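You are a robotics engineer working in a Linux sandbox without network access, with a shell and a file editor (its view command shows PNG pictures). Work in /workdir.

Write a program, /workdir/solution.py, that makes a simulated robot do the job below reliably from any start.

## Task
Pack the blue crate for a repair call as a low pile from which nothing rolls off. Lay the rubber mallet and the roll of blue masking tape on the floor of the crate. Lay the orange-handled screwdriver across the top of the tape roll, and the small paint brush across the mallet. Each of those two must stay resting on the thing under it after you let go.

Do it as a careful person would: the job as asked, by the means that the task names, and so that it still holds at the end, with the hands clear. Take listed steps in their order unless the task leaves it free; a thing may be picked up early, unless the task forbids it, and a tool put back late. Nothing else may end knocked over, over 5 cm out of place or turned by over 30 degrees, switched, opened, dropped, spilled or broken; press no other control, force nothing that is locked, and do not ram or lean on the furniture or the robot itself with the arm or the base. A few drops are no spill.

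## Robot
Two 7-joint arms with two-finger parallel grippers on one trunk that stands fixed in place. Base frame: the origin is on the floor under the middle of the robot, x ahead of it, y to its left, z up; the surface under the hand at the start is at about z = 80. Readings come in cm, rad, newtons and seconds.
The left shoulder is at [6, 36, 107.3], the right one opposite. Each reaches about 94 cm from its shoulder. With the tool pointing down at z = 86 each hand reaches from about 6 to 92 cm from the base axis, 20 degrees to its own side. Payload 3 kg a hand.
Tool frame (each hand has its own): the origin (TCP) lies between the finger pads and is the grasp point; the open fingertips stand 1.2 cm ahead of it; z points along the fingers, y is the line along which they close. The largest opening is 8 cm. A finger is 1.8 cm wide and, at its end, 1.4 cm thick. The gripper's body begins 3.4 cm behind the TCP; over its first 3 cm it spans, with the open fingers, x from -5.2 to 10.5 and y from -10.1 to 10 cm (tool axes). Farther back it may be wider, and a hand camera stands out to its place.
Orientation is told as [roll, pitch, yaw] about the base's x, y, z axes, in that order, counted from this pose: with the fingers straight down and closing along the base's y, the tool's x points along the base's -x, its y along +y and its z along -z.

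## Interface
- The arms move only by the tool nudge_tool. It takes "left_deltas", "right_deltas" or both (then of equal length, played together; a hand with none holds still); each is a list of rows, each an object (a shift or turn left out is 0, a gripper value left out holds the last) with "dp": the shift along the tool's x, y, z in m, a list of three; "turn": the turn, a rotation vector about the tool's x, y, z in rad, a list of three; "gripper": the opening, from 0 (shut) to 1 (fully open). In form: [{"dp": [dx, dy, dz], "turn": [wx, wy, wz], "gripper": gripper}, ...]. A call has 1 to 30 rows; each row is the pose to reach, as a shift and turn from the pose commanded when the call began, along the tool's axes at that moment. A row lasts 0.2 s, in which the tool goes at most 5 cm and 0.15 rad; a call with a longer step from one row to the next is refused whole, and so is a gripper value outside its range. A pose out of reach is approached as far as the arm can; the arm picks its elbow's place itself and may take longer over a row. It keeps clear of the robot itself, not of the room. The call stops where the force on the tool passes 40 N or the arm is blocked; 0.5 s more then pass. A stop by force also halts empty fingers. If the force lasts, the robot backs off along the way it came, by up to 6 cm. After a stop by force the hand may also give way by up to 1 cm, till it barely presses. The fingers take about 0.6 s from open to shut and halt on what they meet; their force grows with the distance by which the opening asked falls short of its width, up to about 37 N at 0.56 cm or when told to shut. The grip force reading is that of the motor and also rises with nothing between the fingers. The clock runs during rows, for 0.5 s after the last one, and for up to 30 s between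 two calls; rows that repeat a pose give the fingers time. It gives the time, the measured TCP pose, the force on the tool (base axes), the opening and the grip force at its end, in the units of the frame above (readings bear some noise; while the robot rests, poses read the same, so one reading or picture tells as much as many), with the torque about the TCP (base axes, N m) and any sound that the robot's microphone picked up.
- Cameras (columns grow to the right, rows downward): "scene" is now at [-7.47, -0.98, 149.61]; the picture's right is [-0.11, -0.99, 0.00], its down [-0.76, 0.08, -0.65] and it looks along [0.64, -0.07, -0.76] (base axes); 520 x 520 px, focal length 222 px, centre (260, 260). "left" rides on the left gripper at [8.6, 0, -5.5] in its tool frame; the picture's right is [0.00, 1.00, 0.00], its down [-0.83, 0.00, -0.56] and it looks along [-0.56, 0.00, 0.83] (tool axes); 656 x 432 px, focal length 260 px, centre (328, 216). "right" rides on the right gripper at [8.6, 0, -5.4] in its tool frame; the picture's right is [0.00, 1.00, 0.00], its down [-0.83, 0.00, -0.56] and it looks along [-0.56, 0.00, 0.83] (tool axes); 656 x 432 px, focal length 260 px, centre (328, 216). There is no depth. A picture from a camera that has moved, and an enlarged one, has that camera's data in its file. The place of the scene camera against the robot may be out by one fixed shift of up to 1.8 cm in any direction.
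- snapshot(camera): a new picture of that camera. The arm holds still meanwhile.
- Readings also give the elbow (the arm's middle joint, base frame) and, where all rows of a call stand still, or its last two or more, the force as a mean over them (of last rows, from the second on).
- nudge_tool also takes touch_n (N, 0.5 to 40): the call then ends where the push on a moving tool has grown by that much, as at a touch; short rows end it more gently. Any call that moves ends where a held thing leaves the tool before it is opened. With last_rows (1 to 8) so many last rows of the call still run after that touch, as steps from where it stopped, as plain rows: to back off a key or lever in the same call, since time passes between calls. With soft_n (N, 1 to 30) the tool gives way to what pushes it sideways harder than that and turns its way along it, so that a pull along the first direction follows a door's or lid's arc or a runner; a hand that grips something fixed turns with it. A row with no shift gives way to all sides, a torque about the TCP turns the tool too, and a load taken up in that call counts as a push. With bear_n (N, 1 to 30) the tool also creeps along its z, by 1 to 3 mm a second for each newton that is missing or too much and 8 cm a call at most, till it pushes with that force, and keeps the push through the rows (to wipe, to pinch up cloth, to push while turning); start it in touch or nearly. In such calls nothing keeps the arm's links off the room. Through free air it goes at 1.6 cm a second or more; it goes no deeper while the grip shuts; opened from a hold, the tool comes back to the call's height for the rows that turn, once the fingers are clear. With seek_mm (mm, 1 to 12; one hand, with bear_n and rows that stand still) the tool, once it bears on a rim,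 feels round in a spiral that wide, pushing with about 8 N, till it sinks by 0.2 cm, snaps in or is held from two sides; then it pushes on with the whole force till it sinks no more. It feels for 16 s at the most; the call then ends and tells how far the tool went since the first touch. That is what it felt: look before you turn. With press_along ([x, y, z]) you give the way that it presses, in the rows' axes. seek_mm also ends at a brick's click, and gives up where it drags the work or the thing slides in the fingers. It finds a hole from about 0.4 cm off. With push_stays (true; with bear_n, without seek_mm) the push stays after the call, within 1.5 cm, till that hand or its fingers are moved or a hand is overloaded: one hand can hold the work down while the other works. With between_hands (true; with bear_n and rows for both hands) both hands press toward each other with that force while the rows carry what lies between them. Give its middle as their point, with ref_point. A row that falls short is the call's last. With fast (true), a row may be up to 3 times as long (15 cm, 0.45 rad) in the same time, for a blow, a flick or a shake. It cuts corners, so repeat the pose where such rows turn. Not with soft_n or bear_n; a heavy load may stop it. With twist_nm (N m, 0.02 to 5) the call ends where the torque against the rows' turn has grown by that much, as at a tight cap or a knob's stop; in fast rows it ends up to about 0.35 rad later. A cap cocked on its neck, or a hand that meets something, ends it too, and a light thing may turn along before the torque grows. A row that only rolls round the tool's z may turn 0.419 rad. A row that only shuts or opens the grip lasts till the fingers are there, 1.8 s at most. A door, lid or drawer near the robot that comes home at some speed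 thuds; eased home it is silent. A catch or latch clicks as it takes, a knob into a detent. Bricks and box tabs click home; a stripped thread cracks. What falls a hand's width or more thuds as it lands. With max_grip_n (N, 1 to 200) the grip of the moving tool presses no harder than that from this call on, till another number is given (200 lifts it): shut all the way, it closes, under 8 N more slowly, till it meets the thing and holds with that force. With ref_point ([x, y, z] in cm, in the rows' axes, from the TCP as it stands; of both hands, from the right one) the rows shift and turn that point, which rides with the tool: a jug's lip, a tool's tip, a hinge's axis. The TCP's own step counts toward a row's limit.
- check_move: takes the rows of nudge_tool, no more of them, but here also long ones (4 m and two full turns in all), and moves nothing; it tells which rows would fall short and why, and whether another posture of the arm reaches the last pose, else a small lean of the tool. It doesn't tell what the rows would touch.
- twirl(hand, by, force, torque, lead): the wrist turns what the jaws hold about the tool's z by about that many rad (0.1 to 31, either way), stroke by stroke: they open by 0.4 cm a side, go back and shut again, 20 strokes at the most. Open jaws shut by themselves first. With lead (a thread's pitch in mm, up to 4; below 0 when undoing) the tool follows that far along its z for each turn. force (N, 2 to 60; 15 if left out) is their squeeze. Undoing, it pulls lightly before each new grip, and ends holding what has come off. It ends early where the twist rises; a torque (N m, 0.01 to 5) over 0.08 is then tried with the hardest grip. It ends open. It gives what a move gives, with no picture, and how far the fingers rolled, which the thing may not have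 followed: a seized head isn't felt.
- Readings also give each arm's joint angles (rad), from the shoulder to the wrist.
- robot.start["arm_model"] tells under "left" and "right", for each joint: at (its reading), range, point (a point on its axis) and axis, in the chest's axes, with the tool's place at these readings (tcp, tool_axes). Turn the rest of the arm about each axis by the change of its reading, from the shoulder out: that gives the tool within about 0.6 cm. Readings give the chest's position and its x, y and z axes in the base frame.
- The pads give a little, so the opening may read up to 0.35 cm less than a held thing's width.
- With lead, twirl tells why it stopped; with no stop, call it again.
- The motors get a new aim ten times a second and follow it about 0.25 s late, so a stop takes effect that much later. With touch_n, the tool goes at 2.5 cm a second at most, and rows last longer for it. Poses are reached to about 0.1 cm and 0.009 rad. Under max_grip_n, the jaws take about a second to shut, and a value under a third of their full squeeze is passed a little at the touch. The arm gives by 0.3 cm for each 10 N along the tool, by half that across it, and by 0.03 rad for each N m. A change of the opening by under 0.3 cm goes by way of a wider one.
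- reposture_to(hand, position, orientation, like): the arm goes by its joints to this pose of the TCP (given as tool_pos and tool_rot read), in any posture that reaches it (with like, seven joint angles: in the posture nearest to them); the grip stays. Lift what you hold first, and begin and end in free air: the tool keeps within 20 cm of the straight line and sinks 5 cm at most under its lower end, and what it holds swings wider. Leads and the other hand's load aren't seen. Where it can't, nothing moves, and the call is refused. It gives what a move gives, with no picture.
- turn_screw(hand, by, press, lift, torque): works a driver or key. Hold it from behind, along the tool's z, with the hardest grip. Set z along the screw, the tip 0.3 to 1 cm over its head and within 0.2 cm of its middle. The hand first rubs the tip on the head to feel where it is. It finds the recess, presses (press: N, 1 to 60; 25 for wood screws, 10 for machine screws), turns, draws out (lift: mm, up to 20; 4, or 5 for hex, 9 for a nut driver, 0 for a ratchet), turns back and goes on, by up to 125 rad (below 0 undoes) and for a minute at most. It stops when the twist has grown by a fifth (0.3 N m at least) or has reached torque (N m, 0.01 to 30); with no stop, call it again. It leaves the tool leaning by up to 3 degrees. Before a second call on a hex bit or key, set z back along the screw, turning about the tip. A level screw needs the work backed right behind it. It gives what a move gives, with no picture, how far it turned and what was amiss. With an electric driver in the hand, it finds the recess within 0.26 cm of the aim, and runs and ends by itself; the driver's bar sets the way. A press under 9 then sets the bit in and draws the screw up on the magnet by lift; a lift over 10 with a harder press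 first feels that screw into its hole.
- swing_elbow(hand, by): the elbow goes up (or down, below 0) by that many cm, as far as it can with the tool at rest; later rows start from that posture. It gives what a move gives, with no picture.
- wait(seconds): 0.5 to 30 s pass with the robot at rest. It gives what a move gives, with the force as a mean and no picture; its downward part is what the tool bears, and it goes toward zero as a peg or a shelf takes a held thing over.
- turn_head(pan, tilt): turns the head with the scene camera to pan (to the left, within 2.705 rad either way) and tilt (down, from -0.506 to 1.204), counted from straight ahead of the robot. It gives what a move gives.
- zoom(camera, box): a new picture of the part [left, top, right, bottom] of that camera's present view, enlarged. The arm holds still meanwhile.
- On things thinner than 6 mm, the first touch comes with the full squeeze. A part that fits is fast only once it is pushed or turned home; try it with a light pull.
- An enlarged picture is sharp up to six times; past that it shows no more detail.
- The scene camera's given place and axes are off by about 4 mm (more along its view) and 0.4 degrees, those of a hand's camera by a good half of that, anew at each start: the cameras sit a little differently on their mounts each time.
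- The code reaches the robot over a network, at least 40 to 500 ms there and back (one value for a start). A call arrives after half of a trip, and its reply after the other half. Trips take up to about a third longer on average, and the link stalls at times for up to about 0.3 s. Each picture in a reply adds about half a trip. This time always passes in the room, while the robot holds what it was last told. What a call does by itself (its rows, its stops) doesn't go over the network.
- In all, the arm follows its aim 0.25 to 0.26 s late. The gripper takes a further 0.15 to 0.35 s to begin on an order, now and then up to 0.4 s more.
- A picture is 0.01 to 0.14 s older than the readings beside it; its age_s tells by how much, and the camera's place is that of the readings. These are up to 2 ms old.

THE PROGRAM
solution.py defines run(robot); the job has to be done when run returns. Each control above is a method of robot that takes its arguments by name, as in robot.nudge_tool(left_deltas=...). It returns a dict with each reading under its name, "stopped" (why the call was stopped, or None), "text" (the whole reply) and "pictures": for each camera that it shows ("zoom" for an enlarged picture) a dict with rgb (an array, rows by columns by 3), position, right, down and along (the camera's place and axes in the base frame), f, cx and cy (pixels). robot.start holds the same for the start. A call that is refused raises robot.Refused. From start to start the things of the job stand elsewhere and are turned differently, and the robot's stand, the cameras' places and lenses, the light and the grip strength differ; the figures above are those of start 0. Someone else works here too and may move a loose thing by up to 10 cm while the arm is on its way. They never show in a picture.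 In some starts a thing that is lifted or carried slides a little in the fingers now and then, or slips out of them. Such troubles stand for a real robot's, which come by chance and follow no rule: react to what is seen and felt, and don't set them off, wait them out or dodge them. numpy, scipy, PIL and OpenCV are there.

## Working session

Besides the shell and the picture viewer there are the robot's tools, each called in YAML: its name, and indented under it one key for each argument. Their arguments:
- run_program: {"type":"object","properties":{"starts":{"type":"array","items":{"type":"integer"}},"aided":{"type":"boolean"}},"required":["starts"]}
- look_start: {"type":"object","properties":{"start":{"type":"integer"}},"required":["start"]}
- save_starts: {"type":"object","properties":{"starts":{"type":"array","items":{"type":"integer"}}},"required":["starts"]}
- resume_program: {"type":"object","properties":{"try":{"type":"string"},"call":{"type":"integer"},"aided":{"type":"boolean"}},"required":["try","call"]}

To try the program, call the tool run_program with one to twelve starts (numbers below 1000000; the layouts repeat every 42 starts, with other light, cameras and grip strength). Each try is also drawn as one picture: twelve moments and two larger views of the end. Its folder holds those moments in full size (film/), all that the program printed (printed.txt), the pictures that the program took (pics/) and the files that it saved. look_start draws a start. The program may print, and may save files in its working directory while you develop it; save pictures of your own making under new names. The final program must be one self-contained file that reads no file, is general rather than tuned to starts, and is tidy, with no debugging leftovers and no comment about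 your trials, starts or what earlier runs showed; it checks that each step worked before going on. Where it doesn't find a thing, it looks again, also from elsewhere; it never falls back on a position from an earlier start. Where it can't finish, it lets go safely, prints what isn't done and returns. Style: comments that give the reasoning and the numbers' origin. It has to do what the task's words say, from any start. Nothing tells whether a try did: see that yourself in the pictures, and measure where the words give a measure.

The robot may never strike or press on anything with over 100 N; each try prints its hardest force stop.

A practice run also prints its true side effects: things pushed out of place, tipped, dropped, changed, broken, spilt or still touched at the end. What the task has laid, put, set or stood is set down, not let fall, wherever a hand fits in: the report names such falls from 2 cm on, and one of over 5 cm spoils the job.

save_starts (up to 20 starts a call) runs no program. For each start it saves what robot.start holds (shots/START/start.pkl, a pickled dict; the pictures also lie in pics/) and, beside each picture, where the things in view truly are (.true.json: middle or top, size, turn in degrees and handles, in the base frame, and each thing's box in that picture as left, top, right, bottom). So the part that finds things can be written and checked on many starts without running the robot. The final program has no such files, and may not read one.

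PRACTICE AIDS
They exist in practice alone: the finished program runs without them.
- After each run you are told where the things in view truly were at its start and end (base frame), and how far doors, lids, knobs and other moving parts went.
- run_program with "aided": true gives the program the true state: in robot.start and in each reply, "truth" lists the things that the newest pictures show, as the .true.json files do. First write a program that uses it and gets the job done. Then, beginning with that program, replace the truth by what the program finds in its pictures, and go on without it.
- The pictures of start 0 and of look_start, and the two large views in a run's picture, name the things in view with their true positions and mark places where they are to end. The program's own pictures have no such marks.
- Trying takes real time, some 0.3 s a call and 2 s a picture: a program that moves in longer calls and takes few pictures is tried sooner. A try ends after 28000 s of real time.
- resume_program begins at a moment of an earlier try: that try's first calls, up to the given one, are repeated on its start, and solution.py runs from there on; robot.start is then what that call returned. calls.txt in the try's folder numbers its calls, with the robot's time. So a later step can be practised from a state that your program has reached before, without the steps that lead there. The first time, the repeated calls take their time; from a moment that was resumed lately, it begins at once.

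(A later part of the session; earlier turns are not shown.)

```bash
cd /workdir; grep -n "" runs/020_start14/log.txt | sed -n 5,75p | cut -c1-200; grep -n "STROKE\|ended\|SETBACK\|PICK" runs/020_start6/log.txt runs/020_start9/log.txt | cut -c1-220
```

```text
5:[9 16s] ADVANCE [[-0.578, -0.049], [0.326, 0.274]]
6:[10 36s] PICK mallet left c7.0 o5.0 tilt2 (75.88,22.18,82.41 y176.1 p2.2 r0.1) at [6.2 0.  0.3] stop (59.50,12.50,82.10 y86.1 p-3.4 r0.0)
7:[14 45s]  see mallet True q0.90/0.78 n1 (80.85,21.83,82.16 y175.9 p-1.5 r-0.3) ERR s0.45 l0.00 y-0.1 tz82.9 tilt0
8:[17 52s]  see mallet True q0.90/0.51 n1 (80.95,21.84,82.13 y175.9 p-3.8 r-0.2) ERR s0.35 l-0.02 y-0.1 tz82.9 tilt0
9:[20 58s]  gripped 2.3 (-6.08,0.02,-0.74 y-0.0 p-3.8 r0.0)
10:[23 63s]  held mallet (-6.11,0.06,-0.40 y-0.2 p-0.9 r0.1) open2.3 ERR s0.30 l0.01 y-0.1 tz99.8 tilt0
11:[26 74s]  held mallet (-6.11,-0.01,0.50 y0.0 p6.6 r-0.1) open2.3 ERR s0.17 l-0.04 y0.4 tz100.3 tilt5
12:[26 74s] SETBACK the mallet cannot be put there as it is held
13:[29 77s]  held mallet (-6.10,-0.03,0.45 y0.1 p4.8 r-0.3) open2.3 ERR s0.20 l-0.03 y0.4 tz103.3 tilt6
14:[31 79s]  held mallet (-6.09,-0.05,0.49 y0.1 p4.3 r-0.4) open2.3 ERR s0.37 l-0.02 y0.3 tz99.5 tilt2
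15:[34 86s]  held mallet (-6.09,-0.02,0.51 y0.0 p4.2 r-0.4) open2.3 ERR s0.31 l-0.01 y-0.3 tz87.6 tilt2
16:[36 91s]    stop  [70.86, 25.63, 82.76] [-0.1, -0.3, -2.8]
17:[36 91s]  down (67.50,20.50,82.10 y56.4 p-3.4 r0.0) dz0.35
18:[41 98s]  see mallet True q0.91/0.66 n1 (67.56,20.72,82.11 y56.4 p-2.1 r-0.5) ERR s0.55 l-0.07 y0.4 tz82.9 tilt0
19:[41 98s] ADVANCE [[0.386, -0.22], [-0.164, -0.382]]
20:[41 98s] PICK mallet left c6.1 o5.0 tilt1 (70.98,25.87,82.64 y56.4 p1.3 r-0.5) at [6.2 0.  0.3] stop (59.50,12.50,82.10 y86.4 p-3.4 r0.0)
21:[44 102s]  see mallet True q0.91/0.72 n1 (67.55,20.74,82.09 y56.4 p-2.0 r-0.4) ERR s0.56 l-0.04 y0.4 tz82.9 tilt0
22:[47 109s]  see mallet True q0.87/0.51 n1 (67.44,20.60,82.12 y56.5 p-4.2 r-0.3) ERR s0.38 l-0.03 y0.5 tz82.9 tilt0
23:[50 114s]  gripped 2.29 (-6.16,-0.12,-0.65 y0.1 p-3.3 r0.0)
24:[53 119s]  held mallet (-6.18,0.01,-0.44 y-0.3 p-1.6 r0.1) open2.29 ERR s0.33 l-0.04 y0.0 tz99.7 tilt0
25:[55 121s]  held mallet (-6.18,-0.04,-0.39 y0.0 p-1.5 r0.1) open2.29 ERR s0.33 l-0.08 y0.6 tz99.3 tilt3
26:[58 128s]  held mallet (-6.18,-0.01,-0.39 y-0.0 p-1.8 r0.1) open2.29 ERR s0.34 l-0.03 y0.1 tz87.6 tilt3
27:[60 133s]    stop  [59.89, 18.54, 82.64] [0.0, 0.6, -3.4]
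28:[60 133s]  down (59.50,12.50,82.10 y86.4 p-3.4 r0.0) dz-0.03
29:[65 140s]  see mallet True q0.91/0.70 n1 (59.57,12.50,82.10 y86.7 p-2.0 r-0.3) ERR s0.41 l-0.05 y-0.3 tz82.9 tilt0
30:[65 140s] ADVANCE [[0.492, -0.18], [-0.164, -0.382]]
31:[66 145s] STRAIGHTEN left [0.244, -0.798, -0.693, 2.436, -0.473, 1.391, -0.195]
32:[67 147s]   -> [-0.496, -0.592, -0.119, 2.466, -0.061, 1.264, -0.581]
33:[67 147s] PICK mallet right c0.8 o5.0 tilt5 (60.00,19.98,82.66 y86.7 p-5.4 r-0.3) at [7.5 0.  0.3] stop None
34:[70 155s]  see mallet True q0.92/0.64 n1 (59.48,12.40,82.08 y86.6 p-0.9 r-0.4) ERR s0.30 l0.03 y-0.4 tz82.9 tilt0
35:[73 161s]  see mallet True q0.85/0.51 n1 (59.49,12.30,82.09 y86.8 p-2.5 r-0.4) ERR s0.20 l0.02 y-0.2 tz82.9 tilt0
36:[76 168s]  gripped 2.28 (-7.38,-0.02,0.19 y0.3 p3.3 r-0.0)
37:[79 172s]  held mallet (-7.37,0.00,0.17 y0.1 p2.4 r-0.1) open2.28 ERR s0.27 l-0.02 y-0.4 tz99.7 tilt0
38:[81 176s]  held mallet (-7.37,0.04,0.10 y-0.2 p2.1 r-0.1) open2.28 ERR s0.31 l0.04 y-0.0 tz99.8 tilt3
39:[84 183s]  held mallet (-7.37,0.06,-0.06 y-0.1 p1.0 r-0.1) open2.28 ERR s0.34 l0.03 y-0.1 tz86.0 tilt4
40:[86 186s]    stop  [78.76, -5.18, 84.24] [-0.1, 0.4, -4.2]
41:[86 186s]  down (74.77,-11.35,82.70 y56.8 p-3.4 r0.0) dz0.91
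42:[93 196s]  crate (78.58,-12.67,80.60 y78.0 p-0.0 r0.0) ERR s-0.02 l-0.03 y0.0 tz87.5 tilt0
43:[93 196s]  see mallet True q0.81/0.82 n1 (74.61,-11.46,82.68 y57.1 p-1.4 r-0.3) ERR s0.31 l-0.04 y0.1 tz83.5 tilt0
44:[93 196s] ADVANCE [[-0.496, -0.119], [0.319, 0.03]]
45:[94 201s] PICK tape left c5.8 o4.4 tilt21 (90.02,41.56,81.71 y34.2 p-21.1 r0.2) at [-0.   4.7  0.4] stop (63.50,20.50,81.25 y-115.8 p-0.0 r0.0)
46:[97 207s]  see tape True q1.00/0.95 n1 (92.77,37.62,81.31 y135.7 p0.7 r-0.3) ERR s0.16 l0.03 y0.0 tz81.2 tilt0
47:[100 214s]  see tape True q1.00/1.00 n1 (92.83,37.64,81.37 y125.0 p0.1 r-0.0) ERR s0.23 l0.06 y0.0 tz81.2 tilt0
48:[103 219s]  gripped 1.84 (-0.11,-4.69,-0.45 y-0.2 p20.6 r0.0)
49:[106 224s]  held tape (-0.03,-4.68,-0.63 y-0.3 p30.2 r1.4) open1.83 ERR s0.11 l-0.02 y0.0 tz99.0 tilt0
50:[107 228s]    stop stopped in row 16 (left hand): the held thing left the tool; the commanded pose is now the measured one [79.8, 30.91, 104.1] [0.2, -0.1, 0.2]
51:[107 228s] SETBACK the tape slipped out of the fingers
52:[107 228s] FIND tape
53:[111 238s]  crate (78.58,-12.67,80.60 y78.0 p-0.0 r0.0) ERR s-0.02 l-0.03 y0.0 tz87.5 tilt0
54:[111 238s]  see tape True q0.92/1.00 n3 (82.98,29.69,81.27 y-42.1 p0.2 r0.6) ERR s-0.03 l0.12 y0.0 tz81.2 tilt0
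55:[111 238s] ADVANCE [[-0.913, 0.23], [0.293, 0.021]]
56:[112 244s] PICK tape left c4.0 o4.4 tilt1 (81.53,34.16,81.61 y17.9 p-0.5 r0.5) at [-0.   4.7  0.3] stop (63.50,20.50,81.25 y-42.1 p-0.0 r0.0)
57:[115 250s]  see tape True q1.00/1.00 n1 (83.11,29.58,81.29 y-42.5 p-0.7 r0.2) ERR s0.14 l0.16 y0.0 tz81.2 tilt0
58:[118 257s]  see tape True q1.00/0.86 n1 (83.19,29.57,81.36 y-47.0 p-0.9 r0.2) ERR s0.18 l0.23 y0.0 tz81.2 tilt0
59:[121 263s]  gripped 1.63 (0.03,-4.69,-0.25 y-0.0 p-0.1 r-0.2)
60:[124 268s]  held tape (0.07,-4.75,-0.15 y-0.1 p2.2 r-1.1) open1.62 ERR s0.14 l0.15 y0.0 tz99.3 tilt0
61:[126 274s]  held tape (0.11,-4.74,-0.16 y-0.0 p1.0 r-1.1) open1.62 ERR s0.24 l0.28 y0.0 tz98.9 tilt2
62:[129 281s]  held tape (0.09,-4.73,-0.17 y-0.0 p0.6 r-1.0) open1.62 ERR s0.15 l0.27 y0.0 tz86.2 tilt2
63:[131 286s]    stop  [67.68, 18.44, 81.7] [-0.9, 0.2, -0.6]
64:[131 286s]  down (63.50,20.50,81.25 y-117.1 p-0.0 r0.0) dz0.20
65:[136 293s]  see tape True q0.99/1.00 n1 (63.59,20.46,81.30 y-113.8 p-0.8 r-0.2) ERR s0.09 l0.16 y0.0 tz81.2 tilt0
66:[136 293s] ADVANCE [[-0.646, 1.096], [-0.133, -0.41]]
67:[137 298s] STRAIGHTEN left [-2.569, 1.038, 2.285, 2.398, -0.705, 1.576, 0.031]
68:[138 304s]   -> [-0.497, -0.586, -0.115, 2.456, -0.063, 1.271, -0.579]
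69:[138 304s] PICK tape right c0.1 o4.4 tilt1 (59.21,18.77,81.66 y111.2 p0.5 r0.7) at [0.  4.7 0.3] stop None
70:[141 312s]  see tape True q0.99/1.00 n1 (63.66,20.59,81.25 y-113.5 p0.2 r-0.0) ERR s0.03 l0.01 y0.0 tz81.2 tilt0
71:[144 319s]  see tape True q1.00/0.87 n1 (63.67,20.60,81.25 y-113.0 p0.2 r-0.1) ERR s0.02 l0.01 y0.0 tz81.2 tilt0
72:[147 325s]  gripped 1.86 (0.00,-4.64,-0.47 y0.3 p-0.2 r0.2)
73:[150 330s]  held tape (-0.02,-4.62,-0.46 y0.3 p-1.3 r0.0) open1.86 ERR s0.05 l0.02 y0.0 tz99.0 tilt1
74:[151 332s]    stop stopped in row 8 (right hand): the held thing left the tool; the commanded pose is now the measured one [63.6, 11.51, 104.11] [-0.5, 0.2, 1.0]
75:[151 332s] SETBACK the tape slipped out of the fingers
runs/020_start6/log.txt:6:[9 15s] PICK mallet right c2.8 o5.0 tilt7 (63.38,18.03,82.71 y-177.6 p7.5 r-0.3) at [7.5 0.  0.3] stop None
runs/020_start6/log.txt:18:[38 107s] PICK tape left c0.3 o4.4 tilt1 (75.40,36.49,81.53 y-138.8 p0.6 r0.6) at [0.  4.7 0.3] stop None
runs/020_start6/log.txt:32:[66 178s] PICK brush right c2.2 o6.1 tilt0 (79.48,-46.93,81.47 y156.6 p-0.4 r0.2) at [ 2.5 -0.   0.9] stop (75.00,-48.00,80.60 y156.6 p-0.0 r0.0)
runs/020_start6/log.txt:43:[90 233s] STROKE screwdriver right c22.4 (95.39,-51.65,84.72 y-170.7 p43.5 r16.6) (91.66,-50.91,84.66 y-176.0 p30.8 r12.3)
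runs/020_start6/log.txt:45:[93 243s] SETBACK there is less room for the hand at the screwdriver than it seemed
runs/020_start6/log.txt:50:[97 262s] STROKE screwdriver right c25.5 (95.87,-50.02,84.70 y148.2 p43.5 r-16.6) (92.52,-49.14,84.64 y153.5 p30.8 r-12.3)
runs/020_start6/log.txt:54:[106 286s]  ended (92.51,-48.88,84.60 y153.3 p30.8 r-12.4)
runs/020_start6/log.txt:57:[112 300s] STROKE screwdriver right c19.5 (94.05,-50.20,84.37 y0.0 p-34.4 r0.0) (90.21,-49.10,84.33 y0.0 p-24.1 r0.0)
runs/020_start6/log.txt:61:[121 324s]  ended (90.33,-48.93,84.58 y-1.9 p-24.2 r0.1)
runs/020_start6/log.txt:64:[127 333s] STROKE screwdriver right c17.1 (92.18,-49.52,84.36 y0.0 p-27.5 r0.0) (88.09,-48.36,84.36 y0.0 p-27.5 r0.0)
runs/020_start6/log.txt:68:[136 357s]  ended (88.15,-48.42,84.57 y-0.2 p-27.5 r-0.4)
runs/020_start6/log.txt:71:[142 368s] STROKE screwdriver right c17.0 (91.84,-49.30,84.37 y0.0 p-27.5 r0.0) (87.69,-48.39,84.37 y0.0 p-27.5 r0.0)
runs/020_start6/log.txt:75:[151 392s]  ended (87.87,-48.37,84.47 y-0.6 p-27.6 r0.1)
runs/020_start6/log.txt:78:[157 402s] STROKE screwdriver right c12.8 (92.28,-50.09,82.16 y-4.2 p-31.4 r12.5) (86.03,-44.17,82.01 y-1.9 p-22.1 r9.0)
runs/020_start6/log.txt:81:[166 429s]  ended (86.13,-44.17,81.89 y-3.7 p-22.5 r8.6)
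runs/020_start6/log.txt:84:[172 438s] PICK screwdriver right c5.5 o5.8 tilt11 (85.80,-41.05,82.15 y8.7 p-6.5 r8.3) at [-5.   0.   0.6] stop None
runs/020_start6/log.txt:98:[198 495s] PICK brush right c0.9 o6.1 tilt1 (72.76,-47.06,81.46 y156.9 p0.7 r-0.0) at [2.5 0.  0.9] stop None
runs/020_start9/log.txt:6:[10 33s] PICK mallet left c5.9 o5.0 tilt5 (81.37,17.81,82.47 y-96.2 p-5.0 r-0.3) at [7.5 0.  0.3] stop (70.00,11.50,82.10 y-66.2 p-3.4 r0.0)
runs/020_start9/log.txt:17:[35 86s] PICK mallet right c1.3 o5.0 tilt7 (72.56,5.90,82.60 y-66.5 p1.5 r6.5) at [6.2 0.  0.3] stop None
runs/020_start9/log.txt:29:[61 135s] PICK tape right c0.1 o4.4 tilt0 (55.59,6.94,81.55 y131.9 p0.1 r-0.0) at [0.  4.7 0.3] stop None
runs/020_start9/log.txt:41:[88 192s] STROKE screwdriver right c11.1 (86.18,-49.65,81.84 y45.0 p-20.6 r0.0) (84.40,-54.32,81.84 y45.0 p-20.6 r0.0)
runs/020_start9/log.txt:44:[97 216s]  ended (84.09,-54.43,81.55 y45.2 p-20.3 r-0.0)
runs/020_start9/log.txt:47:[103 225s] STROKE screwdriver right c11.3 (87.63,-56.28,82.07 y-2.5 p-25.3 r10.2) (83.80,-53.07,82.07 y-2.5 p-25.3 r10.2)
runs/020_start9/log.txt:50:[112 247s]  ended (83.70,-53.18,82.37 y-2.3 p-25.6 r10.1)
runs/020_start9/log.txt:54:[118 256s] PICK screwdriver right c10.8 o5.2 tilt28 (89.99,-48.50,81.80 y35.4 p-27.8 r-1.0) at [-1.2 -0.   0.4] stop (66.00,7.50,81.30 y-85.1 p2.3 r0.0)
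runs/020_start9/log.txt:65:[144 307s] PICK screwdriver right c0.3 o5.8 tilt5 (65.51,12.90,81.91 y94.8 p-0.1 r-4.6) at [-5.   0.   0.4] stop None
runs/020_start9/log.txt:79:[170 356s] PICK brush right c1.5 o6.1 tilt0 (73.67,-50.60,81.45 y-20.3 p0.1 r-0.0) at [2.5 0.  0.9] stop None
runs/020_start9/log.txt:84:[181 378s] SETBACK the brush slipped out of the fingers
```

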